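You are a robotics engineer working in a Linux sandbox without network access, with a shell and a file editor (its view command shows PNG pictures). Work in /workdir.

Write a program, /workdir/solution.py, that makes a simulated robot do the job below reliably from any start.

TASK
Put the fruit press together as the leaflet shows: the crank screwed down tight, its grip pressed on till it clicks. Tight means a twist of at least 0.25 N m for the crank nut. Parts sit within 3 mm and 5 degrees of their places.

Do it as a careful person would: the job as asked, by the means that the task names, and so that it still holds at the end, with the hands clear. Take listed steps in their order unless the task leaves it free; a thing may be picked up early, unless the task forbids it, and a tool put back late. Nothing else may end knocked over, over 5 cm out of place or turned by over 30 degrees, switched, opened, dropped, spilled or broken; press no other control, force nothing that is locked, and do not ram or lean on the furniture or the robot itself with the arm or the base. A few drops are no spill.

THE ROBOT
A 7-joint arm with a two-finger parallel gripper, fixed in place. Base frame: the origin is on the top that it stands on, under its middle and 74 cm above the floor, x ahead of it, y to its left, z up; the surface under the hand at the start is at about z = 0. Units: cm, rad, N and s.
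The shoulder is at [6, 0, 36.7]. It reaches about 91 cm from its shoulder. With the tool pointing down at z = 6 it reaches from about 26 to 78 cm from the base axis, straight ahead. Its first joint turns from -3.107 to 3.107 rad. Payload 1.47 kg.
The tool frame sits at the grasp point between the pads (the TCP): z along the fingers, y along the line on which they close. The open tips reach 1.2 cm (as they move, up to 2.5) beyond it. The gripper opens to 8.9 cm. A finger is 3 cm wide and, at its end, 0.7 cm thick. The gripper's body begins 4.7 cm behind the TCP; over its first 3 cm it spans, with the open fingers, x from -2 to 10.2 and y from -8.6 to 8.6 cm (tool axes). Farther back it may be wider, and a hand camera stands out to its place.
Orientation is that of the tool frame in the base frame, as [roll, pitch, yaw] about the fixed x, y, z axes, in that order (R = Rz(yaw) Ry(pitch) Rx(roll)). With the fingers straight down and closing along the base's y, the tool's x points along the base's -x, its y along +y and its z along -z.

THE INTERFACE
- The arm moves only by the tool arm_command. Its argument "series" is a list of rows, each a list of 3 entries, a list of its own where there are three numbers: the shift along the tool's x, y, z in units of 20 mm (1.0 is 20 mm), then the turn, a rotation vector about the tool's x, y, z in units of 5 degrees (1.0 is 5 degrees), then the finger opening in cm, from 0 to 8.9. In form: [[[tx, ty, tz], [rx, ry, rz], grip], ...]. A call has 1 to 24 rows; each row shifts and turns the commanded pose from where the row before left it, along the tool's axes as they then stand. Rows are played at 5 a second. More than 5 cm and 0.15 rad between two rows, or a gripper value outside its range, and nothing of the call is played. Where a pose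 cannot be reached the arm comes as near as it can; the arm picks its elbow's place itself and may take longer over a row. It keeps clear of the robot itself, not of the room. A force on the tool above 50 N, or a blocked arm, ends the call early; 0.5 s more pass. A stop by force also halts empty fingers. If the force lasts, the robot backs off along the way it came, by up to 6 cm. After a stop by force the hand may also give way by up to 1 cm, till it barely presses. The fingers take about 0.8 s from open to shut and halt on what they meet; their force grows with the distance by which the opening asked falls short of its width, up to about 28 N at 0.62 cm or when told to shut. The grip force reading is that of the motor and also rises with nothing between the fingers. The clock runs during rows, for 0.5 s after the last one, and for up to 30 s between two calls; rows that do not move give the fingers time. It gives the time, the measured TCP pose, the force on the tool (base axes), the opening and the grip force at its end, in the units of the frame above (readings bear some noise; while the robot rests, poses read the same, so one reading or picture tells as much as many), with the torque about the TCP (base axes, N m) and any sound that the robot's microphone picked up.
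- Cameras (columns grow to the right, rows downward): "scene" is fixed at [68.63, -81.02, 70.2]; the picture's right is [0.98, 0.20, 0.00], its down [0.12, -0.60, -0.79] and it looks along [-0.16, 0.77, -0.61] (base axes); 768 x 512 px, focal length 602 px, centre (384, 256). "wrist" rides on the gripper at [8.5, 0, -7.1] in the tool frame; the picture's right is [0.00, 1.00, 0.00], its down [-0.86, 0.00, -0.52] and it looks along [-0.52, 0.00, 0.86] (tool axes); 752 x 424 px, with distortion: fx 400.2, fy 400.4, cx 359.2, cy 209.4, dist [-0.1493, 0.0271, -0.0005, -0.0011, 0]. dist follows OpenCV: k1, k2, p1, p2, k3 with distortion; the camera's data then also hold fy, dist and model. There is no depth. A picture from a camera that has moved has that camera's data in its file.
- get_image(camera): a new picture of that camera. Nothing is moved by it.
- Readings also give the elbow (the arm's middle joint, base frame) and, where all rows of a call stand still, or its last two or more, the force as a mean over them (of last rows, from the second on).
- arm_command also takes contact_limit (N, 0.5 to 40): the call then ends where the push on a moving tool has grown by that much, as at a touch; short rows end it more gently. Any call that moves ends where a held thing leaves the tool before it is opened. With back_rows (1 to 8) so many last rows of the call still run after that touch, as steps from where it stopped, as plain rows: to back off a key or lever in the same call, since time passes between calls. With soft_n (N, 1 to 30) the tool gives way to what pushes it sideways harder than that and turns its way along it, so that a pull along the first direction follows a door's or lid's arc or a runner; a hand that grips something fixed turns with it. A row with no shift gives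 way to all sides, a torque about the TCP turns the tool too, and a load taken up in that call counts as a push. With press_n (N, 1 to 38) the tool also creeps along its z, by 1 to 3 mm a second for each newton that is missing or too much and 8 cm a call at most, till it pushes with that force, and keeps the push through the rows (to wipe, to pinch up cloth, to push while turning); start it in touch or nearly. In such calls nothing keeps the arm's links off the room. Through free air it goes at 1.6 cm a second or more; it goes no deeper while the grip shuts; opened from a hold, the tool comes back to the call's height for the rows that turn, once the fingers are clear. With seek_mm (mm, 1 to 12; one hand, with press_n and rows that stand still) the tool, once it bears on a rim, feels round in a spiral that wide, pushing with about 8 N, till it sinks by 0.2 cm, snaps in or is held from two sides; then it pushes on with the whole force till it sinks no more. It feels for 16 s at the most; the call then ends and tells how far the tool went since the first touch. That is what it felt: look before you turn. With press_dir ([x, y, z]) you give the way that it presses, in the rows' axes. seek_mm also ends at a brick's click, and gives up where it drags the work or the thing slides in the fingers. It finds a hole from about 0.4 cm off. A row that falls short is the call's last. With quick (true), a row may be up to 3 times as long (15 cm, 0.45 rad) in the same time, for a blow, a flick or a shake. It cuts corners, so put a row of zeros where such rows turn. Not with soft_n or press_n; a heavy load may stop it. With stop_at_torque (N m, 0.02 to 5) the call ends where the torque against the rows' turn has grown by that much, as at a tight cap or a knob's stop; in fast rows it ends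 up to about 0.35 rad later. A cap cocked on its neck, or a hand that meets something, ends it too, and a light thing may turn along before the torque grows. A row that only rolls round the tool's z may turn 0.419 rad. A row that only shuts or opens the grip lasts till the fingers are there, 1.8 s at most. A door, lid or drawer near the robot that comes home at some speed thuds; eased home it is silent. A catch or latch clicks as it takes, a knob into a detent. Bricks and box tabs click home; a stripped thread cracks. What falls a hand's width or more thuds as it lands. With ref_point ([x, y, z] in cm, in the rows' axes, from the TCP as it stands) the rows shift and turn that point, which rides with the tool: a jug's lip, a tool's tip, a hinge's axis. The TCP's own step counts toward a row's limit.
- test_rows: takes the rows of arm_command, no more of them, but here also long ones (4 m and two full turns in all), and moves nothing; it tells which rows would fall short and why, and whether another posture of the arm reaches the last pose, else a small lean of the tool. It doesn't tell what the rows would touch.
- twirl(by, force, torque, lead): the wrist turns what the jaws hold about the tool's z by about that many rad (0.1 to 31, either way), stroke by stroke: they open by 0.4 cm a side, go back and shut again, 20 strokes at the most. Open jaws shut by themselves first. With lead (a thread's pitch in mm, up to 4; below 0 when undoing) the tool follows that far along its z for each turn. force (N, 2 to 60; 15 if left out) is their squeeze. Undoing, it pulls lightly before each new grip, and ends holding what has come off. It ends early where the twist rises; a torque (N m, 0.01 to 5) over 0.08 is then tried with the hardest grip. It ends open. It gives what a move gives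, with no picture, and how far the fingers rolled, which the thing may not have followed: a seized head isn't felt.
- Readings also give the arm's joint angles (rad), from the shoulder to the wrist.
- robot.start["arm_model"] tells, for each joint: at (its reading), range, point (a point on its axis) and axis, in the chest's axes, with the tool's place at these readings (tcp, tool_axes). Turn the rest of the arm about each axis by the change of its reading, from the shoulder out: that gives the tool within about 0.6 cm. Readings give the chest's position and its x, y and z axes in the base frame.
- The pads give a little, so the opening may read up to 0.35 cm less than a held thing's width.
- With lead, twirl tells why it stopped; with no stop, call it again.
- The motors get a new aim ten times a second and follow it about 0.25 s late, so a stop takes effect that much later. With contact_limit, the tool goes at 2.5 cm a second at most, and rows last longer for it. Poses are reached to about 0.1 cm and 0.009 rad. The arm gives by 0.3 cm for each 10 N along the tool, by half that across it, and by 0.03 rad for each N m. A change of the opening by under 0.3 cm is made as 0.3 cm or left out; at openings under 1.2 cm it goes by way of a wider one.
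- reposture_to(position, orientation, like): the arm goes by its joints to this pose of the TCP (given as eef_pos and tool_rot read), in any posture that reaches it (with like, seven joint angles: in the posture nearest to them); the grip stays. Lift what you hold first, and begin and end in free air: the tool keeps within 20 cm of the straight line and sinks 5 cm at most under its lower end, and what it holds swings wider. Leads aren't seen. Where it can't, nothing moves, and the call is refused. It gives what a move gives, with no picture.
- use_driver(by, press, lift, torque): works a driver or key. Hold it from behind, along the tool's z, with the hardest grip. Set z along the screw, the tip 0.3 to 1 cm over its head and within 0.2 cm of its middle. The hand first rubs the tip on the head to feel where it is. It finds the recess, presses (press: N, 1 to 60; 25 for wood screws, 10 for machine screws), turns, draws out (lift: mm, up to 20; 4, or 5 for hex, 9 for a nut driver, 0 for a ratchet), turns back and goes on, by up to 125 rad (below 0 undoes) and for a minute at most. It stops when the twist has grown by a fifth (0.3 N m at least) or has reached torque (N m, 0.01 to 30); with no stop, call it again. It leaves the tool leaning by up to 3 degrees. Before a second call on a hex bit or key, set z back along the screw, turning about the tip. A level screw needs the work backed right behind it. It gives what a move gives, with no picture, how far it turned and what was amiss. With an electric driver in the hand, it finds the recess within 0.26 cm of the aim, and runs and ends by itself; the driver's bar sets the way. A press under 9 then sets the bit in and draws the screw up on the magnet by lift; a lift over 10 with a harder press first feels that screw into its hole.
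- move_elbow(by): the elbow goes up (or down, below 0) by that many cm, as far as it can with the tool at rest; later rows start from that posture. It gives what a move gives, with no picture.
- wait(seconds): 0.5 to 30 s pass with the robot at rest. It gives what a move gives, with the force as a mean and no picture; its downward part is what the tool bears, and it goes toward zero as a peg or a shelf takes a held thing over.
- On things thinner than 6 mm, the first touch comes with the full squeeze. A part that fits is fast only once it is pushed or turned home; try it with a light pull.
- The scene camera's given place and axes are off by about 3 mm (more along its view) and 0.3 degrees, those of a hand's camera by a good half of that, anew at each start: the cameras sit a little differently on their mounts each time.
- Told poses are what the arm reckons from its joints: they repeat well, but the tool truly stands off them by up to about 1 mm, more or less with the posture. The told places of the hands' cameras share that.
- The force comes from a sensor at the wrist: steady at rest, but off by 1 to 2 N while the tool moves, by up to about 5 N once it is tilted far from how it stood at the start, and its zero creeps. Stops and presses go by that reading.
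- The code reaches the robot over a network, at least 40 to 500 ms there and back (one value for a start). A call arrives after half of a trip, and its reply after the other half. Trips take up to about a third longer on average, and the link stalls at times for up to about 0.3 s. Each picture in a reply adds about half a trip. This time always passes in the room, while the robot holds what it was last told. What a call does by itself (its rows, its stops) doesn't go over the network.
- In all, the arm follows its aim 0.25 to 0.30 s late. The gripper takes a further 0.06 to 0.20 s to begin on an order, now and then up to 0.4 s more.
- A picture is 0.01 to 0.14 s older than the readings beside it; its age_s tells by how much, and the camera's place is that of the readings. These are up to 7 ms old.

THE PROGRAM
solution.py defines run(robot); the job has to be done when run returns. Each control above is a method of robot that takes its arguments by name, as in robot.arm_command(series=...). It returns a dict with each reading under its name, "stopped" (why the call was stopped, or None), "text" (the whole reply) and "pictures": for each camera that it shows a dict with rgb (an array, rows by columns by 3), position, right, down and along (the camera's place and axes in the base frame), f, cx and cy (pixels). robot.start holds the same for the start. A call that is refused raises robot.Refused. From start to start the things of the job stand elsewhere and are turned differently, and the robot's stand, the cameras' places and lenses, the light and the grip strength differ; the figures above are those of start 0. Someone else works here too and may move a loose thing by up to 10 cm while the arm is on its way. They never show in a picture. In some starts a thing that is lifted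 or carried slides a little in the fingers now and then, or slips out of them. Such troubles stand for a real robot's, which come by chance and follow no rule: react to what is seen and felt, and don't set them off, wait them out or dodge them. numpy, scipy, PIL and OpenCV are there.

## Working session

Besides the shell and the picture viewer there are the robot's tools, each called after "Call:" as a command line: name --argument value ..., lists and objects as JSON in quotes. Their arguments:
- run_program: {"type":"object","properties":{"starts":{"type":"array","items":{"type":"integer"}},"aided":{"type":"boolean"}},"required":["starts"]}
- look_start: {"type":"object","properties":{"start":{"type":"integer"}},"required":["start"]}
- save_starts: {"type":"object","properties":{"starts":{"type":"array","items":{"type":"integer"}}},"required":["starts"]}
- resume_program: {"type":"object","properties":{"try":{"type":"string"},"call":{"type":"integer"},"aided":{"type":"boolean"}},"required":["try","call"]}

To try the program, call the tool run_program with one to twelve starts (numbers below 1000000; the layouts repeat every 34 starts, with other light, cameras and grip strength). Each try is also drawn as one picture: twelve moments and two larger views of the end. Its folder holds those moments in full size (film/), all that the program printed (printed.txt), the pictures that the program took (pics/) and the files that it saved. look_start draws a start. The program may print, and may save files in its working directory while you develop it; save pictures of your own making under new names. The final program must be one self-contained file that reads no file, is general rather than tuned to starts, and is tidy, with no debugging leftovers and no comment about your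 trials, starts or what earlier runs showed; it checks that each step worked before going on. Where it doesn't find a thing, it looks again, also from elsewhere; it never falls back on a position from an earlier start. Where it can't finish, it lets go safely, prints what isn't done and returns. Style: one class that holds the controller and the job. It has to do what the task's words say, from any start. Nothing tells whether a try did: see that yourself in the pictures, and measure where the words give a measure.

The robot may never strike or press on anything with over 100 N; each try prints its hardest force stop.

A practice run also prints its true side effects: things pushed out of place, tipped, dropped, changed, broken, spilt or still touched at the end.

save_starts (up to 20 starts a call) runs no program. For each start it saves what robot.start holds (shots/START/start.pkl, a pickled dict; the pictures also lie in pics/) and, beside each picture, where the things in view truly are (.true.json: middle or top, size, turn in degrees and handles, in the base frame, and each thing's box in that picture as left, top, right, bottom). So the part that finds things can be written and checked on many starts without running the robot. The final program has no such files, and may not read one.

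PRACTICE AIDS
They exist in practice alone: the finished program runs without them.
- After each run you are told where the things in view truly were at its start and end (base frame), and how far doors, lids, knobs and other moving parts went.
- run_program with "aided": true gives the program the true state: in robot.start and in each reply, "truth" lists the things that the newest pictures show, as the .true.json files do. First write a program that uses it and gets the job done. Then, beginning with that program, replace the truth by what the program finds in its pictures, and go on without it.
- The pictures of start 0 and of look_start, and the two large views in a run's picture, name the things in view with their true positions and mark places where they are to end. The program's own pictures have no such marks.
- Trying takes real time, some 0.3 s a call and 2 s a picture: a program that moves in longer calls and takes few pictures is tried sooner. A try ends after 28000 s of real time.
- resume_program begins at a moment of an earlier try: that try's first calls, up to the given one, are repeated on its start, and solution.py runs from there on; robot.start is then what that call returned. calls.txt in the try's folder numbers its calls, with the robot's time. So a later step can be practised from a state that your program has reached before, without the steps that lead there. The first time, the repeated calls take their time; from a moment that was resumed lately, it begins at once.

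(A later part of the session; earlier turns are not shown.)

```bash
cd /workdir && cat src/40_vision.py src/42_search.py src/44_board.py
```

```text
# ------------------------------------------------------------------------------------------------ pictures

TONES = np.array([[1 / 3, 1.4, 0], [1 / 3, -1.4, 1.4], [1 / 3, 0, -1.4]], np.float32)


def project(view, points):
    """Pixels and depths of points in a picture."""
    local = (points - view.frame[:3, 3]) @ view.frame[:3, :3]
    depth = local[..., 2]
    near = np.maximum(depth, 0.5)
    x, y = np.clip(local[..., 0] / near, -3, 3), np.clip(local[..., 1] / near, -3, 3)
    k1, k2, p1, p2, k3 = view.dist
    r2 = x * x + y * y
    radial = 1 + r2 * (k1 + r2 * (k2 + r2 * k3))
    u = x * radial + 2 * p1 * x * y + p2 * (r2 + 2 * x * x)
    v = y * radial + p1 * (r2 + 2 * y * y) + 2 * p2 * x * y
    return np.stack([u * view.focal[0] + view.centre[0], v * view.focal[1] + view.centre[1]], -1), depth


def in_picture(view, pixels, depth, border=3):
    height, width = view.rgb.shape[:2]
    u, v = pixels[..., 0], pixels[..., 1]
    return (depth > 1) & (u > border) & (v > border) & (u < width - 1 - border) & (v < height - 1 - border)


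def sample(image, pixels):
    """Bilinear values of an image at an array of pixels of any shape."""
    flat = pixels.reshape(-1, 2).astype(np.float32)
    count = len(flat)
    flat = np.concatenate([flat, np.zeros((-count % 1024 or 1024, 2), np.float32)]).reshape(-1, 1024, 2)
    values = cv2.remap(image, flat, None, cv2.INTER_LINEAR, borderMode=cv2.BORDER_REPLICATE)
    return values.reshape((-1,) + image.shape[2:])[:count].reshape(pixels.shape[:-1] + image.shape[2:])


def make_view(picture):
    """A picture with its camera. White is the colour of the board, screens are solids that hide things."""
    rot = Rotation.from_matrix(np.array([picture["right"], picture["down"], picture["along"]]).T).as_matrix()
    rgb = np.asarray(picture["rgb"])
    light = cv2.GaussianBlur(rgb.astype(np.float32) / 255, (0, 0), 0.7)
    bright = light[light.min(2) > np.percentile(light.min(2), 80)]
    grain = np.median(norm((light[::4, 2:] - light[::4, :-2]) @ TONES)) / 2
    return Record(rgb=rgb, light=light, grain=grain, frame=pose(picture["position"], rot), white=np.median(bright, 0),
                  focal=np.array([picture["f"], picture.get("fy", picture["f"])]),
                  centre=np.array([picture["cx"], picture["cy"]]) - 0.5,
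                  dist=np.asarray(picture.get("dist", np.zeros(5)), float), maps={}, screens=[])


def colour_mask(view, colour):
    """For each pixel, from 0 to 1, how well it matches a material."""
    if colour not in view.maps:
        logs = np.log(cv2.GaussianBlur(view.light, (0, 0), 0.8) / view.white + np.float32(0.015))
        red, yellow, level = logs[..., 0] - logs[..., 1], logs[..., 1] - logs[..., 2], logs.max(2)
        terms = {"red": lambda: [ramp(red, 0.2, 0.32), ramp(red - 2 * yellow, 0.1, 0.3)],
                 "oak": lambda: [ramp(yellow, 0.2, 0.27), ramp(red - 0.4 * yellow, -0.03, 0.03), ramp(red - yellow, 0.1, 0.02)],
                 "brass": lambda: [ramp(yellow, 0.2, 0.32), ramp(red - 0.45 * yellow, 0.03, -0.03)],
                 "brown": lambda: [ramp(red, 0.14, 0.2), ramp(red - yellow, 0, 0.05), ramp(red - 2.5 * yellow, 0.22, 0.1),
                                   ramp(level, -0.2, -0.35)],
                 "iron": lambda: [ramp(level, -0.5, -0.75), ramp(red + yellow, 0.16, 0.08)]}
        view.maps[colour] = np.minimum.reduce(terms[colour]()).astype(np.float32)
    return view.maps[colour]


def look_up(view, image, points, outside=np.nan):
    """The values of an image where points of the room show in it."""
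    pixels, depth = project(view, points)
    return np.where(in_picture(view, pixels, depth), sample(image, pixels), outside)


def hidden(points, eye, solids, frame):
    """Which points the solids, standing at frame, hide from the eye."""
    back = inverse(frame)
    points, eye = apply(back, points), apply(back, eye[None])[0]
    rays = eye - points
    reach = norm(rays)
    rays = rays / reach[:, None]
    out = np.zeros(len(points), bool)
    for body in solids:
        offset = body.centre - points
        along = np.clip((offset * rays).sum(1), 0, reach)
        near = np.flatnonzero(~out & (norm(offset - rays * along[:, None]) < body.radius))
        if len(near):
            gaps = points[near] @ body.planes[:, :3].T + body.planes[:, 3] + 0.015
            rates = rays[near] @ body.planes[:, :3].T
            meets = -gaps / np.where(np.abs(rates) < 1e-9, 1e-9, rates)
            enter = np.where(rates <= -1e-9, meets, 0).max(1)
            leave = np.where(rates > -1e-9, meets, np.inf).min(1)
            out[near] = np.maximum(enter, 0) < np.minimum(leave, reach[near])
    return out


def visible_edges(model, frame, view, screens=()):
    """The edge points of a shape that a picture should show, with their pixels and normals."""
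    eye = view.frame[:3, 3]
    sight = unit(apply(inverse(frame), eye[None]) - model.points)
    f1, f2 = (sight * model.n1).sum(1), (sight * model.n2).sum(1)
    contour = (f1 > 0) != (f2 > 0)
    index = np.flatnonzero(contour | (model.crease & (np.minimum(f1, f2) > 0.2)))
    points = apply(frame, model.points[index])
    pixels, depth = project(view, points)
    shown = ~hidden(points, eye, model.solids, frame)
    whole = model.length[index][shown].sum()
    shown &= in_picture(view, pixels, depth)
    for solids, place in list(view.screens) + list(screens):
        if shown.any():
            shown[shown] = ~hidden(points[shown], eye, solids, place)
    index, points, pixels, depth = index[shown], points[shown], pixels[shown], depth[shown]
    along = project(view, points + 0.02 * model.tangents[index] @ frame[:3, :3].T)[0] - pixels
    normals = unit(along[:, ::-1] * [1, -1])
    outward = project(view, points + 0.02 * (model.n1 + model.n2)[index] @ frame[:3, :3].T)[0] - pixels
    normals *= np.where((normals * outward).sum(1) < 0, -1, 1)[:, None]
    return Record(index=index, points=points, pixels=pixels, normals=normals, contour=contour[index], depth=depth,
                  weight=np.minimum(norm(along) * 50 * model.length[index] / 4, 1.0),
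                  share=model.length[index].sum() / max(whole, 1e-6))


def find_edges(view, edges, window, mask=None):
    """How far along its normal the picture's nearest clear edge lies from each point, and how clear it is."""
    steps = np.arange(-np.ceil(window) - 2, np.ceil(window) + 2.1)
    line = edges.pixels[:, None] + steps[:, None] * edges.normals[:, None]
    side = edges.normals[:, None, ::-1] * [1, -1]
    light = sum(sample(view.light, line + k * side) for k in (-1.2, 0, 1.2)) / 3
    slope = norm((light[:, 2:] - light[:, :-2]) @ TONES) / 2
    middle = slope[:, 1:-1]
    peak = (middle >= slope[:, :-2]) & (middle > slope[:, 2:])
    contrast = (middle - view.grain) / (light[:, 2:-2].mean(2) + 0.03)
    clear = ramp(contrast, 0.006, 0.035) * peak
    merit = clear * (0.6 + 0.4 * ramp(contrast, 0, 0.15))
    if mask is not None:
        member = sample(mask, line)
        inner, outer = member[:, :-4], member[:, 4:]
        leaving = 0.3 + 0.3 * inner + 1.2 * np.maximum(inner - outer, 0) - 0.3 * np.maximum(outer - inner, 0)
        merit *= np.where(edges.contour[:, None], leaving, 0.3 + 0.7 * np.maximum(inner, outer))
    best = (merit * np.exp(-(steps[2:-2] / window) ** 2)).argmax(1)
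    rows = np.arange(len(best))
    left, top, right = slope[rows, best], slope[rows, best + 1], slope[rows, best + 2]
    fine = np.clip(0.5 * (left - right) / np.minimum(left - 2 * top + right, -1e-9), -0.5, 0.5)
    return steps[2:-2][best] + fine, clear[rows, best]


def stiffness(shifts, turns, axes=np.eye(3)):
    """A prior's information matrix from its spreads (cm, rad) along and about the given axes."""
    out = np.zeros((6, 6))
    out[:3, :3] = axes @ np.diag(np.broadcast_to(shifts, 3) ** -2.0) @ axes.T
    out[3:, 3:] = axes @ np.diag(np.broadcast_to(turns, 3) ** -2.0) @ axes.T
    return out


def fit(model, frame, views, colour=None, windows=(8, 6, 4, 3, 2, 2, 1.5), prior=None, screens=()):
    """Moves a shape onto the edges in the pictures. A prior is a pose with its information matrix."""
    anchor, hold = prior or (frame, stiffness(3.0, 1.0))
    for window in windows:
        rows, offsets, weights = [np.zeros((0, 6))], [np.zeros(0)], [np.zeros(0)]
        for view in views:
            edges = visible_edges(model, frame, view, screens)
            if len(edges.index) < 4:
                continue
            offset, clear = find_edges(view, edges, window, colour and colour_mask(view, colour))
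            moved = project(view, edges.points + 0.01 * np.eye(3)[:, None])[0] - edges.pixels
            gradient = (moved * edges.normals).sum(2).T * 100
            rows.append(np.hstack([gradient, np.cross(edges.points - frame[:3, 3], gradient)]))
            offsets.append(offset)
            weights.append(clear * edges.weight * np.where(edges.contour, 1, 0.6))
        rows, offsets, weights = np.concatenate(rows), np.concatenate(offsets), np.concatenate(weights)
        step, away = np.zeros(6), difference(frame, anchor)
        damping = stiffness(0.1 * window, 0.04 * window)
        for scale in (window, 0.5 * window, 0.35 * window):
            robust = weights / (1 + ((offsets - rows @ step) / scale) ** 2) ** 2 / max(0.3 * window, 0.7) ** 2
            information = rows.T @ (rows * robust[:, None]) + hold
            step = np.linalg.solve(information + damping, rows.T @ (robust * offsets) - hold @ away)
        frame = nudged(frame, step)
    return frame


def support(model, frame, views, colour=None, screens=(), slack=1.5):
    """For each picture, the share of a shape's outline that is in sight, and the share of that which is there."""
    out = []
    for view in views:
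        edges = visible_edges(model, frame, view, screens)
        if len(edges.index) < 4:
            out.append((0.0, 0.0))
            continue
        offset, clear = find_edges(view, edges, 2.0)
        found = np.minimum(2 * clear, 1) * np.clip(2 - np.abs(offset) / slack * 1.5, 0, 1)
        if colour:
            mask = colour_mask(view, colour)
            inner, outer = (sample(mask, edges.pixels + k * edges.normals) for k in (-2.5, 2.5))
            found *= np.clip(2 * np.where(edges.contour, inner, np.maximum(inner, outer)), 0, 1)
        weight = edges.weight * np.where(edges.contour, 1, 0.2)
        out.append((edges.share, (found * weight).sum() / (weight.sum() + 1e-9)))
    return np.array(out).reshape(-1, 2)


# ------------------------------------------------------------------------------------------------ searching

CELL = 0.4


def edge_map(view, colour):
    """For each of eight directions, how far each pixel is from an edge of that direction next to the colour."""
    key = ("edges", colour)
    if key not in view.maps:
        light = cv2.GaussianBlur(view.light, (0, 0), 0.8)
        tones = (light @ TONES) / (light.mean(2, keepdims=True) + np.float32(0.15))
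        tones[..., 0] = np.log(light.mean(2) + 0.15)
        slopes = np.stack([cv2.Sobel(tones, cv2.CV_32F, *order) / 8 for order in ((1, 0), (0, 1))])
        slopes = np.take_along_axis(slopes, (slopes ** 2).sum(0).argmax(2)[None, ..., None], 3)[..., 0]
        edges = cv2.Canny(*(slopes * 5000).astype(np.int16), 40, 80, L2gradient=True) > 0
        if colour:
            edges &= cv2.dilate(colour_mask(view, colour), np.ones((7, 7))) > 0.5
        sector = np.arctan2(slopes[0], -slopes[1]) * 8 / np.pi
        view.maps[key] = np.stack([cv2.distanceTransform(np.uint8(~edges | (np.abs((sector - k + 4) % 8 - 4) > 0.9)),
                                                         cv2.DIST_L2, 3) for k in range(8)])
    return view.maps[key]


def edge_merit(model, frames, views, colour, tolerance):
    """For each of many frames, the share of a shape's edges that the pictures show within a tolerance."""
    index = spread_out(model.points, 72)
    frames, local = frames.astype(np.float32), model.points[index].astype(np.float32)
    ends = apply(frames, np.vstack([local, local + 0.1 * model.tangents[index]]).astype(np.float32))
    total, whole = 0, 0.3 * len(index) / 4
    for view in views:
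        sight = unit(apply(inverse(frames), view.frame[None, :3, 3]) - local)
        f1, f2 = np.einsum("npk,pk->np", sight, model.n1[index]), np.einsum("npk,pk->np", sight, model.n2[index])
        weight = np.where((f1 * f2 < 0) | (~model.crease[index] & (np.abs(f1 + f2) < 0.4)), 1,
                          0.4 * (model.crease[index] & (np.minimum(f1, f2) > 0.2)))
        pixels, depth = project(view, ends)
        pixels, along, depth = pixels[:, :len(index)], pixels[:, len(index):] - pixels[:, :len(index)], depth[:, :len(index)]
        weight = weight * in_picture(view, pixels, depth)
        u, v = (np.clip(np.rint(pixels[..., k]), 0, view.rgb.shape[1 - k] - 1).astype(int) for k in (0, 1))
        sector = np.rint(np.arctan2(along[..., 1], along[..., 0]) * 8 / np.pi).astype(int) % 8
        gaps = edge_map(view, colour)[sector, v, u] / (1 + tolerance * view.focal[0] / np.maximum(depth, 1))
        total, whole = total + (weight * np.exp(-gaps ** 2)).sum(1), whole + weight.sum(1)
    return total / whole


def occupancy(views, colour, low, counts, solid_things):
    """For each cell of a box, how surely the pictures agree that something of the colour is in it."""
    points = (low + CELL * grid(*map(np.arange, counts))).astype(np.float32)
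    members = np.array([look_up(view, cv2.dilate(colour_mask(view, colour), np.ones((3, 3))), points) for view in views])
    some = np.flatnonzero(np.nansum(members, 0) > 1.2)
    members, cells = members[:, some], np.zeros(len(points), np.float32)
    for row, view in zip(members, views):
        for solids, frame in view.screens:
            row[hidden(points[some], view.frame[:3, 3], solids, frame)] = np.nan
    if len(some):
        cells[some] = (np.nansum(members, 0) / (np.isfinite(members).sum(0) + 0.25)) ** 3
        cells[some] *= distances(points[some], solid_things) > -0.1
    return cells.reshape(counts)


def distinct(part, frames, merit, size, count):
    """The best frames, but only one of those that lie within about size of each other."""
    axes = frames[:, :3, 0 if part is PARTS["nut"] else 2]
    middles = apply(frames, np.array([part.middle, part.core.mean(0)]))
    keys = np.rint(np.hstack([middles.reshape(-1, 6), axes * np.roll(axes, 1, 1) * part.reach, axes ** 2 * part.reach / 2]) / size)
    order = np.argsort(-merit)
    _, first = np.unique(keys[order] @ 97.0 ** np.arange(12) % 1e15 + keys[order] @ np.sqrt(np.arange(2, 14)), return_index=True)
    return frames[order[np.sort(first)][:count]]


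def propose(part, views, low, high, solid_things, count, random):
    """Rough frames at which a part may lie within a box: those that fill the colour's space and match its edges."""
    counts = np.ceil((high - low) / CELL).astype(int)
    border = int(2 * part.reach / CELL) + 3
    cells = np.pad(occupancy(views, part.colour, low, counts, solid_things), border)
    origin, strides = low - border * CELL, np.array(cells.strides) // cells.itemsize
    anchors = np.argwhere(cells > 0.3)
    anchors = anchors[random.permutation(len(anchors))[:8000]]
    frames, fills, cells, starts = [], [], cells.ravel(), anchors @ strides
    for rot in part.rests:
        offsets = np.rint((part.core - part.core[0]) @ rot.T / CELL).astype(int) @ strides
        fill = cells[starts[:, None] + offsets].mean(1)
        good = np.flatnonzero(fill > 0.3)
        frames.append(pose(origin + CELL * anchors[good] - rot @ part.core[0], rot))
        fills.append(fill[good] + random.uniform(0, 0.05, len(good)))
    frames = np.concatenate(frames)
    if not len(frames):
        return frames
    frames = distinct(part, frames, np.concatenate(fills), 1.0, 150 * count)
    for tolerance, size, keep, copies in ((0.4, 1.5, 20, 5), (0.28, 1.5, 8, 8), (0.18, 2.0, 4, 12), (0.12, 2.0, 2, 0)):
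        fill = cells[np.clip(np.rint((apply(frames, part.core) - origin) / CELL).astype(int) @ strides, 0, len(cells) - 1)]
        merit = np.sqrt(fill.mean(1)) * edge_merit(part.shape, frames, views, part.colour, tolerance)
        frames = distinct(part, frames, merit, size, keep * count)
        steps = random.normal(0, 0.6 * tolerance, (copies * len(frames), 6)) * ([1] * 3 + [1.5 / part.reach] * 3)
        if copies:
            middles = np.repeat(frames, copies, 0) @ pose(part.middle)
            frames = np.concatenate([frames, nudged(middles, steps) @ pose(-part.middle)])
    return frames


def screens_of(things):
    return [(PARTS[thing.kind].shape.solids, thing.frame) for thing in things if thing.kind != "ring"]


def quality(part, frame, views, screens=()):
    """From 0 to 1, how well the pictures bear out a part at a frame; less if little of it is in sight."""
    share, found = support(part.shape, frame, views, part.colour, screens).T
    return (share * found).sum() / (share.sum() + 0.1)


def overlap(part, frame, obstacles):
    return (distances(apply(frame, part.core), obstacles) < 0).mean()


def detect(kind, views, low, high, solid_things, others, count, random):
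    """Up to count parts of a kind within a box, the surest first. Others are parts that are known to be there."""
    part, found = PARTS[kind], []
    taken = solid_things + sum((placed(PARTS[thing.kind].bulk, thing.frame) for thing in others), [])
    for _ in range(3):
        screens, before = screens_of(others + found), len(found)
        frames = propose(part, views, low, high, taken, 3 + 2 * (count - before), random)
        frames = [fit(part.shape, frame, views, part.colour, (5, 4, 3, 2, 2, 1.5), screens=screens) for frame in frames]
        scored = [(quality(part, frame, views, screens), frame) for frame in frames]
        scored.sort(key=lambda pair: -pair[0])
        for score, frame in scored:
            if score > max(0.5, scored[0][0] - 0.2) and len(found) < count and overlap(part, frame, taken) < 0.12:
                found.append(Record(kind=kind, frame=frame, quality=score))
                taken = taken + placed(part.bulk, frame)
        if len(found) in (before, count):
            break
    return found


def find_pan(views):
    """Roughly where the pan's axis meets the table, from its red disc; None if no picture shows it."""
    disc = np.vstack([lathe([(r, SLOT_TOP)], count) for r, count in ((1.5, 6), (3.5, 12), (6, 12), (8.5, 16))])
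    places = grid(np.arange(-60, 90), np.arange(-80, 80), [0])
    reds = np.max([look_up(view, colour_mask(view, "red"), places[:, None] + disc, 0).mean(1) for view in views], 0)
    best = (reds > reds.max() - 0.02) & (norm(places - places[reds.argmax()]) < 4)
    return places[best].mean(0) if reds.max() > 0.8 else None


def paleness(frames, rim, outward, views):
    """For each frame, how much paler the pictures are just inside a rim than just outside it."""
    merit = 0
    for view in views:
        logs = np.log(cv2.GaussianBlur(view.light, (0, 0), 1.5) + 0.02)
        inner, outer = (look_up(view, 2 * logs[..., 1] - logs[..., 0], apply(frames, rim + k * outward)) for k in (-1, 1))
        merit = merit + np.nan_to_num(np.clip(inner - outer, -0.3, 0.3)).mean(1)
    return merit


def best_fit(model, frames, merit, views, screens=()):
    """Fits a level shape from the most promising frames. Gives the best result and how well its edges match."""
    hold = stiffness(np.array([2, 2, 0.1]), np.array([0.005, 0.005, 0.2]))
    fits = [fit(model, frame, views, None, (10, 8, 6, 4, 3, 2), (frame, hold), screens)
            for frame in frames[np.argsort(-merit)[:5]]]
    found = [support(model, frame, views, None, screens, 3).prod(1).max() for frame in fits]
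    return fits[np.argmax(found)], max(found)


def find_board(pan, views):
    """The board's frame. It lies about the pan, with the spout's side toward the robot."""
    guesses = grid((-1.5, 0, 1.5), (-1.5, 0, 1.5), np.arange(0, 360, 1.5) * DEG)
    frames = pose(pan + guesses * [1, 1, 0], spin(guesses[:, 2], 2))
    frames = frames[apply(inverse(frames), SHOULDER[None])[:, 0, 1] < 0]
    sides = [(grid(spaced(-40, 40, 3), [y], [1]), way * Y) for y, way in zip(BOARD_BOX[1], (-1, 1))]
    sides += [(grid([x], spaced(-11, 16, 3), [1]), way * X) for x, way in zip(BOARD_BOX[0], (-1, 1))]
    rim, outward = np.vstack([s for s, _ in sides]), np.vstack([way + 0 * s for s, way in sides])
    return best_fit(BOARD, frames, paleness(frames, rim, 2 * outward, views), views, [(PAN_SOLIDS, pose(pan))])


def find_leaflet(board, views):
    """The leaflet's frame. It stands behind the board."""
    guesses = grid(np.arange(-45, 45.1, 1.5), np.arange(16, 32.1, 1.0), np.arange(-20, 21, 5) * DEG)
    frames = board @ pose(guesses * [1, 1, 0], spin(guesses[:, 2], 2))
    rim = spread_out(LEAFLET.points, 40)
    outward = np.cross(LEAFLET.tangents[rim], LEAFLET.n1[rim])
    return best_fit(LEAFLET, frames, paleness(frames, LEAFLET.points[rim], outward, views), views)


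def fit_pan(board, view):
    """The pan's frame as one close picture shows it, and how well its edges match."""
    steps = grid(spaced(-1.5, 1.5, 0.25), spaced(-1.5, 1.5, 0.25), (-0.4, 0, 0.4), [0], [0], (-0.03, 0, 0.03))
    frames = nudged(board, steps)
    frame = frames[edge_merit(PAN, frames, [view], None, 0.2).argmax()]
    frame = fit(PAN, frame, [view], windows=(5, 4, 3, 2, 2, 1.5))
    return frame, support(PAN, frame, [view])[0, 1]


def calibrate(board, cameras, pans):
    """The board's frame and the error of the camera's mount that make the pan stand still in all pictures."""
    marks = np.vstack([lathe([(7, SLOT_TOP)], 4), [[0, 0, SPINDLE_TOP]]])
    seen = apply(inverse(cameras) @ pans, marks)

    def frames(values):
        return nudged(board, values[:6] * [1, 1, 1, 0, 0, 1]), nudged(np.eye(4), values[6:])

    def misses(values):
        frame, error = frames(values)
        return np.concatenate([(apply(cameras @ error, seen) - apply(frame, marks)).ravel() / 0.1, [frame[2, 3] / 0.03],
                               values[3:5], values[6:9] / 0.2, values[9:] / 0.003])

    board = pose(board[:3, 3], spin(np.arctan2(board[1, 0], board[0, 0]), 2))
    return frames(least_squares(misses, np.zeros(12), loss="soft_l1", f_scale=1.5).x)


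def board_colour(spots, views):
    """The colour of the bare board, from spots on it of which some are covered or shaded."""
    colours = []
    for view in views:
        pixels, depth = project(view, spots)
        colours.append(sample(view.light, pixels)[in_picture(view, pixels, depth)])
    colours = np.concatenate(colours)
    greenness = np.log((colours[:, 1] + 0.02) / (colours[:, 0] + 0.02))
    colours = colours[(greenness > np.percentile(greenness, 40)) & (colours[:, 1] > np.percentile(colours[:, 1], 45))]
    return np.median(colours, 0)
```

```bash
cd /workdir && cat src/60_motion.py src/62_looking.py src/99_run.py build.sh dev/lib.py dev/collect.py dev/t6.py dev/truth.py dev/tile.py
```

```text
# ------------------------------------------------------------------------------------------------ the job

ABOVE_PARTS = [block((-200, 200), (-200, 200), (-50, 13))]
ABOVE_ALL = [block((-200, 200), (-200, 200), (-50, 24))]
AIR = 2.5


class PressBuilder:
    """Moves the arm, looks through the cameras and builds the press."""

    def __init__(self, robot):
        self.robot = robot
        self.note(robot.start)
        self.aim, self.opening = self.tool, WIDE_OPEN
        self.mount = inverse(self.tool) @ make_view(robot.start["pictures"]["wrist"]).frame
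        self.corrections = {"wrist": np.eye(4), "scene": np.eye(4)}
        self.whites = {}
        self.random = np.random.default_rng(0)
        self.board = self.leaflet = self.held = None
        self.room = ABOVE_ALL + STAND
        self.loose, self.built = [], []

    # Moving

    def note(self, reply):
        self.tool = pose(reply["eef_pos"], Rotation.from_euler("xyz", reply["tool_rot"]).as_matrix())
        self.joints = np.array(reply["joint angles"], float)
        self.force, self.moment = np.array(reply["wrist_force"], float), np.array(reply["moment"], float)
        self.width, self.stopped, self.reply = reply["gripper_width"], reply.get("stopped"), reply["text"]

    def play(self, goals, **options):
        """Takes the tool through closely spaced poses. Tells whether it got to the last without a stop."""
        for first in range(0, len(goals), 24):
            rows = []
            for goal in goals[first:first + 24]:
                step, self.aim = inverse(self.aim) @ goal, goal
                rows.append([(step[:3, 3] / 2).tolist(), (to_vector(step[:3, :3]) / DEG / 5).tolist(), float(self.opening)])
            self.note(self.robot.arm_command(series=rows, **options))
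            miss = difference(self.tool, self.aim)
            if self.stopped or "press_n" in options or "soft_n" in options or norm(miss[:3]) > 1.5:
                self.aim = self.tool
                return not self.stopped
        return True

    def line(self, goal, step=2.0, turn=0.1, **options):
        way = difference(goal, self.aim)
        count = int(max(norm(way[:3]) / step, norm(way[3:]) / turn)) + 1
        return self.play([nudged(self.aim, way * (k + 1) / count) for k in range(count)], **options)

    def shift(self, vector, step=2.0, **options):
        return self.line(shifted(self.aim, vector), step, **options)

    def rest(self, rows=3, **options):
        return self.play([self.aim] * rows, **options)

    def fingers(self, opening):
        self.opening = float(np.clip(opening, 0, WIDE_OPEN))
        self.rest(1)

    def obstacles(self, without=None):
        things = [thing for thing in self.built + self.loose if thing is not without and thing is not self.held]
        return self.room + sum((placed(PARTS[thing.kind].bulk, thing.frame) for thing in things), [])

    def airspace(self):
        """What a move through free air has to stay away from."""
        return self.room + ABOVE_PARTS + sum((placed(PARTS[thing.kind].bulk, thing.frame) for thing in self.built), [])

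    def cloud(self):
        """Balls around the hand and what it holds."""
        if self.held is None:
            return rough_hand_balls(self.opening)
        return np.vstack([rough_hand_balls(self.width), balls(apply(self.held.in_hand, PARTS[self.held.kind].skin), 0.2)])

    def leeway(self, joints, cloud, obstacles):
        return np.minimum(arm_clearance(joints, cloud, obstacles), clearance(cloud, tool_pose(joints), obstacles))

    def choose_postures(self, tool, cloud, obstacles, margin, near=None):
        """The postures for a tool pose that keep the arm clear, with their costs, the best first."""
        joints = postures(tool)
        if not len(joints):
            return joints, np.zeros(0)
        gaps = arm_clearance(joints, cloud, obstacles)
        costs = (awkwardness(joints) + 0.15 * np.maximum(5 - gaps, 0)
                 + 0.12 * norm(joints - (self.joints if near is None else near)))
        order = [k for k in np.argsort(costs) if gaps[k] > margin]
        return joints[order], costs[order]

    def find_route(self, goal):
        """Postures between which the joints can move evenly from here to the goal, or None."""
        cloud, obstacles, start = self.cloud(), self.airspace(), self.joints
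        slack = np.minimum(self.leeway(np.array([start, goal]), cloud, obstacles) - 0.3, AIR)

        def free(a, b):
            path = np.linspace(a, b, int(np.abs(b - a).max() / 0.07) + 3)
            needed = np.minimum(slack[0] + 2 * norm(path - start), slack[1] + 2 * norm(path - goal))
            return all((self.leeway(path[k::3], cloud, obstacles) > np.minimum(needed[k::3], AIR)).all() for k in range(3))

        if free(start, goal):
            return [goal]
        for spread in (0.3, 0.7):
            vias = start + self.random.uniform(0, 1, (200, 1)) * (goal - start) + self.random.normal(0, spread, (200, 7))
            vias = vias[(joint_room(vias) > 0.15) & (vias[:, 3] > 0.4)]
            vias = vias[self.leeway(vias, cloud, obstacles) > AIR + 1.5]
            firsts, lasts = [], []
            for via in vias[np.argsort(norm(vias - start) + norm(vias - goal))][:40]:
                ahead, behind = free(start, via), free(via, goal)
                if ahead and behind:
                    return [via, goal]
                firsts, lasts = firsts + [via] * ahead, lasts + [via] * behind
            pairs = sorted(((a, b) for a in firsts for b in lasts),
                           key=lambda pair: norm(np.diff([start, *pair, goal], axis=0)).sum())
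            for a, b in pairs[:40]:
                if free(a, b):
                    return [a, b, goal]
        return None

    def headroom(self, tool, cloud):
        """How far the tool has to rise from a pose to be in free air."""
        rises = np.arange(0, 36, 1.0)
        gaps = clearance(cloud, shifted(tool + 0 * rises[:, None, None], rises[:, None] * Z), self.airspace())
        return rises[(gaps > min(AIR + 0.3, gaps.max() - 0.01)).argmax()]

    def travel(self, goal, tool):
        """Goes through free air to a posture and its tool pose."""
        rise = self.headroom(self.tool, self.cloud())
        if rise > 0 and self.board is not None:
            self.shift(rise * Z, 3.0)
        route = self.find_route(goal)
        for stop in route or []:
            start = self.joints
            for joints in np.linspace(start, stop, int(np.abs(stop - start).max() / 1.0) + 2)[1:]:
                there = tool if np.allclose(joints, goal) else tool_pose(joints)
                try:
                    self.note(self.robot.reposture_to(
                        position=there[:3, 3].tolist(), like=joints.tolist(),
                        orientation=Rotation.from_matrix(there[:3, :3]).as_euler("xyz").tolist()))
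                except self.robot.Refused:
                    return False
                self.aim = self.tool if self.stopped else there
                if self.stopped:
                    return False
        return route is not None

    def go(self, tool):
        """Goes to a tool pose in free air, in any good posture."""
        cloud, obstacles = self.cloud(), self.airspace()
        if clearance(cloud, tool, obstacles) < AIR:
            return False
        joints, _ = self.choose_postures(tool, cloud, obstacles, AIR)
        return len(joints) > 0 and self.travel(joints[0], tool)

    # Looking

    def snap(self, camera="wrist"):
        return self.develop(camera, self.robot.get_image(camera=camera)["pictures"][camera])

    def develop(self, camera, picture):
        view = make_view(picture)
        view.tool = view.frame @ inverse(self.mount) if camera == "wrist" else self.tool
        view.camera, view.told = camera, view.frame
        view.hand = (finger_solids(self.width), view.tool)
        return self.update(view)

    def update(self, view):
        """Brings a view in line with what is known about its camera and about the room."""
        view.frame = view.told @ self.corrections[view.camera]
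        view.white, view.maps = self.whites.get(view.camera, view.white), {}
        view.screens = [view.hand, (STAND_SOLIDS, np.eye(4))]
        view.screens += [] if self.board is None else [(PAN_SOLIDS, self.board)]
        view.screens += [] if self.leaflet is None else [(LEAFLET_SOLIDS, self.leaflet)]
        return view

    def viewpoints(self, target, distance):
        """Tool poses from which the hand's camera sees a point, its lines of sight, and how unhandy each is."""
        azimuth, elevation, roll = (grid(np.arange(0, 360, 30), (84, 70, 58, 45, 32), np.arange(-135, 181, 45)) * DEG).T
        along = heading(azimuth) * np.cos(elevation)[:, None] - Z * np.sin(elevation)[:, None]
        down = heading(azimuth) * np.sin(elevation)[:, None] + Z * np.cos(elevation)[:, None]
        rots = np.stack([np.cross(down, along), down, along], 2) @ spin(roll, 2) @ spin(-0.08, 0)
        tools = pose(target - distance * along, rots) @ inverse(self.mount)
        rays = target - along[:, None] * np.linspace(3, distance, 16)[:, None]
        blocked = distances(rays, self.room[1:]).min(1) < 0.5
        costs = (unhandiness(tools) + 0.15 * norm(tools[:, :3, 0] - self.tool[:3, 0])
                 + 1.5 * np.maximum(50 * DEG - elevation, 0) + 4 * blocked)
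        keep = clearance(self.cloud(), tools, self.airspace()) > AIR
        return tools[keep], along[keep], costs[keep]

    def look(self, target, distance, count=1, earlier=()):
        """Pictures of a point from sides that differ from each other and from those of earlier pictures."""
        views = []
        options = [self.viewpoints(target, distance + farther) for farther in (0, 7, 15)]
        tools, along, costs = (np.concatenate(column) for column in zip(*options))
        costs += 0.06 * (norm((tools @ self.mount)[:, :3, 3] - target) - distance)
        for _ in range(count):
            sights = [unit(target - view.frame[:3, 3]) for view in [*earlier, *views]]
            alike = sum(2.5 * np.exp(-(norm(along - sight) / 0.6) ** 2) for sight in sights)
            for k in np.argsort(costs + alike)[:150]:
                costs[k] = np.inf
                if self.go(tools[k]):
                    views.append(self.snap())
                    break
        return views

    def on_board(self, x, y, z=0.0):
        return apply(self.board, np.array([[x, y, z]], float))[0]

    def furnish(self):
        self.room = TABLE + STAND + placed(BOARD_BULK + PAN_BULK + SURROUNDINGS, self.board)
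        if self.leaflet is None:
            self.room += placed([block((-60, 60), (18, 40), (0, 27))], self.board)
        else:
            self.room += placed(LEAFLET_BULK, self.leaflet)

    def find_workplace(self):
        """Finds the board, the pan and the leaflet, and measures how the cameras really sit."""
        views = [self.develop(camera, picture) for camera, picture in self.robot.start["pictures"].items()]
        self.shift((max(44 - self.tool[2, 3], 0)) * Z)
        pan, first = find_pan(views), self.joints
        for turn in (0.6, -0.6, 1.2, -1.2):
            joints = first + turn * np.eye(7)[0]
            if pan is None and self.travel(joints, tool_pose(joints)):
                views = [self.snap("scene"), self.snap()]
                pan = find_pan(views)
        if pan is None:
            return False
        for _ in range(3):
            views += self.look(pan, 48, 1, views) + [self.snap("scene")]
            self.board, found = find_board(pan, views)
            if found > 0.7:
                break
        else:
            return False
        self.furnish()
        return self.measure_pan(views) and self.measure_leaflet(views)

    def measure_pan(self, views):
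        close = self.look(self.on_board(0, 0, 7), 26, 5)
        for view in close:
            view.screens = [view.hand]
        fits = [(view.told, *fit_pan(self.board, view)) for view in close]
        fits = [(camera, pan) for camera, pan, found in fits if found > 0.75]
        if len(fits) < 3:
            return False
        self.board, self.corrections["wrist"] = calibrate(self.board, *np.swapaxes(fits, 0, 1))
        spots = apply(self.board, grid(spaced(-41, 41, 1), spaced(-12, 17, 1), [BOARD_TOP]))
        spots = spots[norm(spots - self.board[:3, 3]) > 13]
        for camera in self.corrections:
            self.whites[camera] = board_colour(spots, [view for view in views + close if view.camera == camera])
        self.furnish()
        return True

    def measure_leaflet(self, views):
        views = [self.update(view) for view in views]
        for attempt in range(4):
            leaflet, found = find_leaflet(self.board, views)
            if attempt and found > 0.7:
                self.leaflet = leaflet
                self.furnish()
                break
            views += self.look(apply(leaflet, np.array([[0, 4, 10]]))[0], 45, 1, views[-attempt:] if attempt else [])
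        return True



def run(robot):
    PressBuilder(robot).build()
#!/bin/bash
# build.sh [dev tail files...]
cd /workdir; cat src/[0-9]*.py > solution.py
for f in "$@"; do echo >> solution.py; cat dev/$f >> solution.py; done
python3 -c "import ast;ast.parse(open('/workdir/solution.py').read())" && wc -l solution.py
import glob,os,pickle,sys,time,json
sys.path.insert(0,'/workdir/dev')
from tile import tile
_src=''.join(open(_f).read() for _f in sorted(glob.glob('/workdir/src/[0-9]*.py'))); open('/tmp/whole.py','w').write(_src)
exec(compile(_src,'/tmp/whole.py','exec'),globals())
np.set_printoptions(precision=3,suppress=True,linewidth=170)
def oldview(path):
    g,p,r=pickle.load(open(path+'.pkl','rb')); v=make_view(list(g['pictures'].values())[0])
    v.tool=pose(p,Rotation.from_euler('xyz',r).as_matrix()); return v
def draw(view,items,scale=2,crop=True,screens=(),pad=25):
    im=cv2.resize(view.rgb[:,:,::-1],None,fx=scale,fy=scale,interpolation=cv2.INTER_CUBIC); im=(255*(im/255.)**.75).astype(np.uint8); allp=[]
    for m,T in items:
        e=visible_edges(m,T,view,screens); allp.append(e.pixels)
        for p,c in zip((e.pixels+.5)*scale-.5,e.contour): cv2.circle(im,(int(p[0]*16),int(p[1]*16)),12,(0,255,0) if c else (255,255,0),-1,cv2.LINE_AA,4)
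    allp=np.concatenate(allp) if allp else []
    if crop and len(allp):
        lo=np.maximum((allp.min(0)-pad)*scale,0).astype(int); hi=((allp.max(0)+pad)*scale).astype(int); im=im[lo[1]:hi[1],lo[0]:hi[0]]
    return im
def picview(path):
    j=json.load(open(path[:-4]+'.json')); j=j.get('camera',j) if 'position' not in j else j
    j['rgb']=cv2.imread(path)[:,:,::-1].copy(); return make_view(j)
def load_survey(path):
    d=pickle.load(open(path,'rb'))
    for v in d['views']:
        v.rgb=cv2.imdecode(v.rgb,1); v.light=cv2.GaussianBlur(v.rgb.astype(np.float32)/255,(0,0),.7); v.maps={}; v.grain=np.median(norm((v.light[::4,2:]-v.light[::4,:-2])@TONES))/2
    return d
NAMES={'oak stave':'stave','slotted ring':'ring','pressing plunger':'plunger','spacer block':'spacer','thrust washer':'washer','crank nut':'nut','crank grip':'grip'}
def truth_of(s):
    T=json.load(open(f'/workdir/shots/{s%34}/pics/000_scene.true.json'))['things']; W=json.load(open(f'/workdir/shots/{s%34}/pics/000_wrist.true.json'))['things']
    T+=[w for w in W if not any(t['centre']==w['centre'] for t in T)]
    return [Record(kind=NAMES[t['name']],centre=np.array(t['centre']),yaw=t['yaw'],tilt=t['tilt']) for t in T if t['name'] in NAMES]
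def room_of(D):
    r=TABLE+STAND+placed(BOARD_BULK+PAN_BULK+SURROUNDINGS,D['board'])
    return r+(placed(LEAFLET_BULK,D['leaflet']) if D['leaflet'] is not None else [])
import pickle,time
np.set_printoptions(precision=2,suppress=True,linewidth=170)
class Spy:
    def __init__(s,r): s.r=r; s.start=r.start; s.Refused=r.Refused; s.n=0
    def __getattr__(s,n):
        f=getattr(s.r,n)
        def g(**k):
            s.n+=1
            try: out=f(**k)
            except s.r.Refused as e: print('REFUSED',s.n,n,{a:np.round(b,2) for a,b in k.items() if a!='series'},str(e)[:200]); raise
            if out.get('stopped'): print('stopped',s.n,n,out['stopped'][:100])
            if n=='reposture_to':
                d=np.abs(np.array(out['joint angles'])-k['like']).max()
                if d>.15: print('posture off',s.n,np.array(k['like']),np.array(out['joint angles']))
            return out
        return g
def run(robot):
    t=time.process_time(); b=PressBuilder(Spy(robot))
    ok=b.find_workplace()
    c=difference(b.corrections['wrist'],np.eye(4))
    print(ok,b.board[:3,3],round(np.arctan2(b.board[1,0],b.board[0,0])/DEG,2),'corr',c[:3],c[3:]/DEG,'leaf',None if b.leaflet is None else (inverse(b.board)@b.leaflet)[:3,3],b.whites,'cpu %.1f'%(time.process_time()-t))
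    right=b.look(b.on_board(28,2,2),38,3)
    left=b.look(b.on_board(-26,4,2),38,4)
    vs=right+left+[b.snap('scene')]
    for v in vs: v.light=None; v.rgb=cv2.imencode('.png',v.rgb)[1]
    pickle.dump(dict(board=b.board,leaflet=b.leaflet,views=vs),open('survey.pkl','wb'))
    print(len(vs),b.robot.n,'cpu %.1f'%(time.process_time()-t))
from lib import *
ims=[]
for s in map(int,sys.argv[1:]):
    D=load_survey(f'data/s{s}.pkl'); B=D['board']; vs=D['views'][:-1]; room=room_of(D); rng=np.random.default_rng(0); T=truth_of(s)
    for v in vs: v.screens.append((BOARD.solids[1:],B))
    found=[]; out=[]
    for kind in ('ring','plunger','spacer','nut','washer','grip','stave'):
        right=kind in('ring','plunger','spacer','nut'); V=vs[:3] if right else vs[3:]
        c=apply(B,grid((0,55) if right else (-55,8),(-24,30),[0])); t=time.time()
        f=detect(kind,V,c.min(0)*[1,1,0]+[0,0,.2],c.max(0)*[1,1,0]+[0,0,13],room,found,8 if kind=='stave' else 1,rng); found+=f
        o=f'{kind} {time.time()-t:.0f}s'
        for x in f:
            m=apply(x.frame,PARTS[kind].middle[None])[0]; tt=min((t for t in T if t.kind==kind),key=lambda t:norm(t.centre-m),default=None)
            o+=' q%.2f'%x.quality+('' if tt is None else ' e%.2f/%.0f'%(norm(tt.centre-m),abs(min(a:=angle_between(x.frame[:3,2],Z)/DEG,180-a)-min(tt.tilt,180-tt.tilt))))
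        out.append(o+(' MISSING' if len(f)<(8 if kind=='stave' else 1) else ''))
    print(s,' | '.join(out)); pickle.dump(found,open(f'data/found{s}.pkl','wb'))
    for v in vs[3:6]: 
        im=draw(v,[(PARTS[x.kind].shape,x.frame) for x in found if x.kind=='stave'],1.5); k=min(1,520/max(im.shape)); ims.append(cv2.resize(im,None,fx=k,fy=k,interpolation=cv2.INTER_AREA))
tile(ims,'a.png',3)
import json,numpy as np
def board_of(s):
    t=json.load(open(f'/workdir/shots/{s}/pics/000_scene.true.json'))['things']+json.load(open(f'/workdir/shots/{s}/pics/000_wrist.true.json'))['things']
    for x in t:
        for n,off in (('press pan',1.3),('fruit press board',-2.5)):
            if x['name']==n:
                a=np.radians(x['yaw']); return np.array(x['centre'][:2])+off*np.array([-np.sin(a),np.cos(a)]),a
    return None,None
import cv2,numpy as np,sys
def tile(files,out,cols=2,crop=None,scale=1):
    ims=[]
    for f in files:
        im=cv2.imread(f) if isinstance(f,str) else f
        if crop: im=im[crop[1]:crop[3],crop[0]:crop[2]]
        if scale!=1: im=cv2.resize(im,None,fx=scale,fy=scale,interpolation=cv2.INTER_CUBIC if scale>1 else cv2.INTER_AREA)
        ims.append(im)
    h=max(i.shape[0] for i in ims); w=max(i.shape[1] for i in ims)
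    ims=[np.pad(i,((0,h-i.shape[0]),(0,w-i.shape[1]),(0,0))) for i in ims]
    while len(ims)%cols: ims.append(np.zeros_like(ims[0]))
    cv2.imwrite(out,np.vstack([np.hstack(ims[i:i+cols]) for i in range(0,len(ims),cols)]))
```

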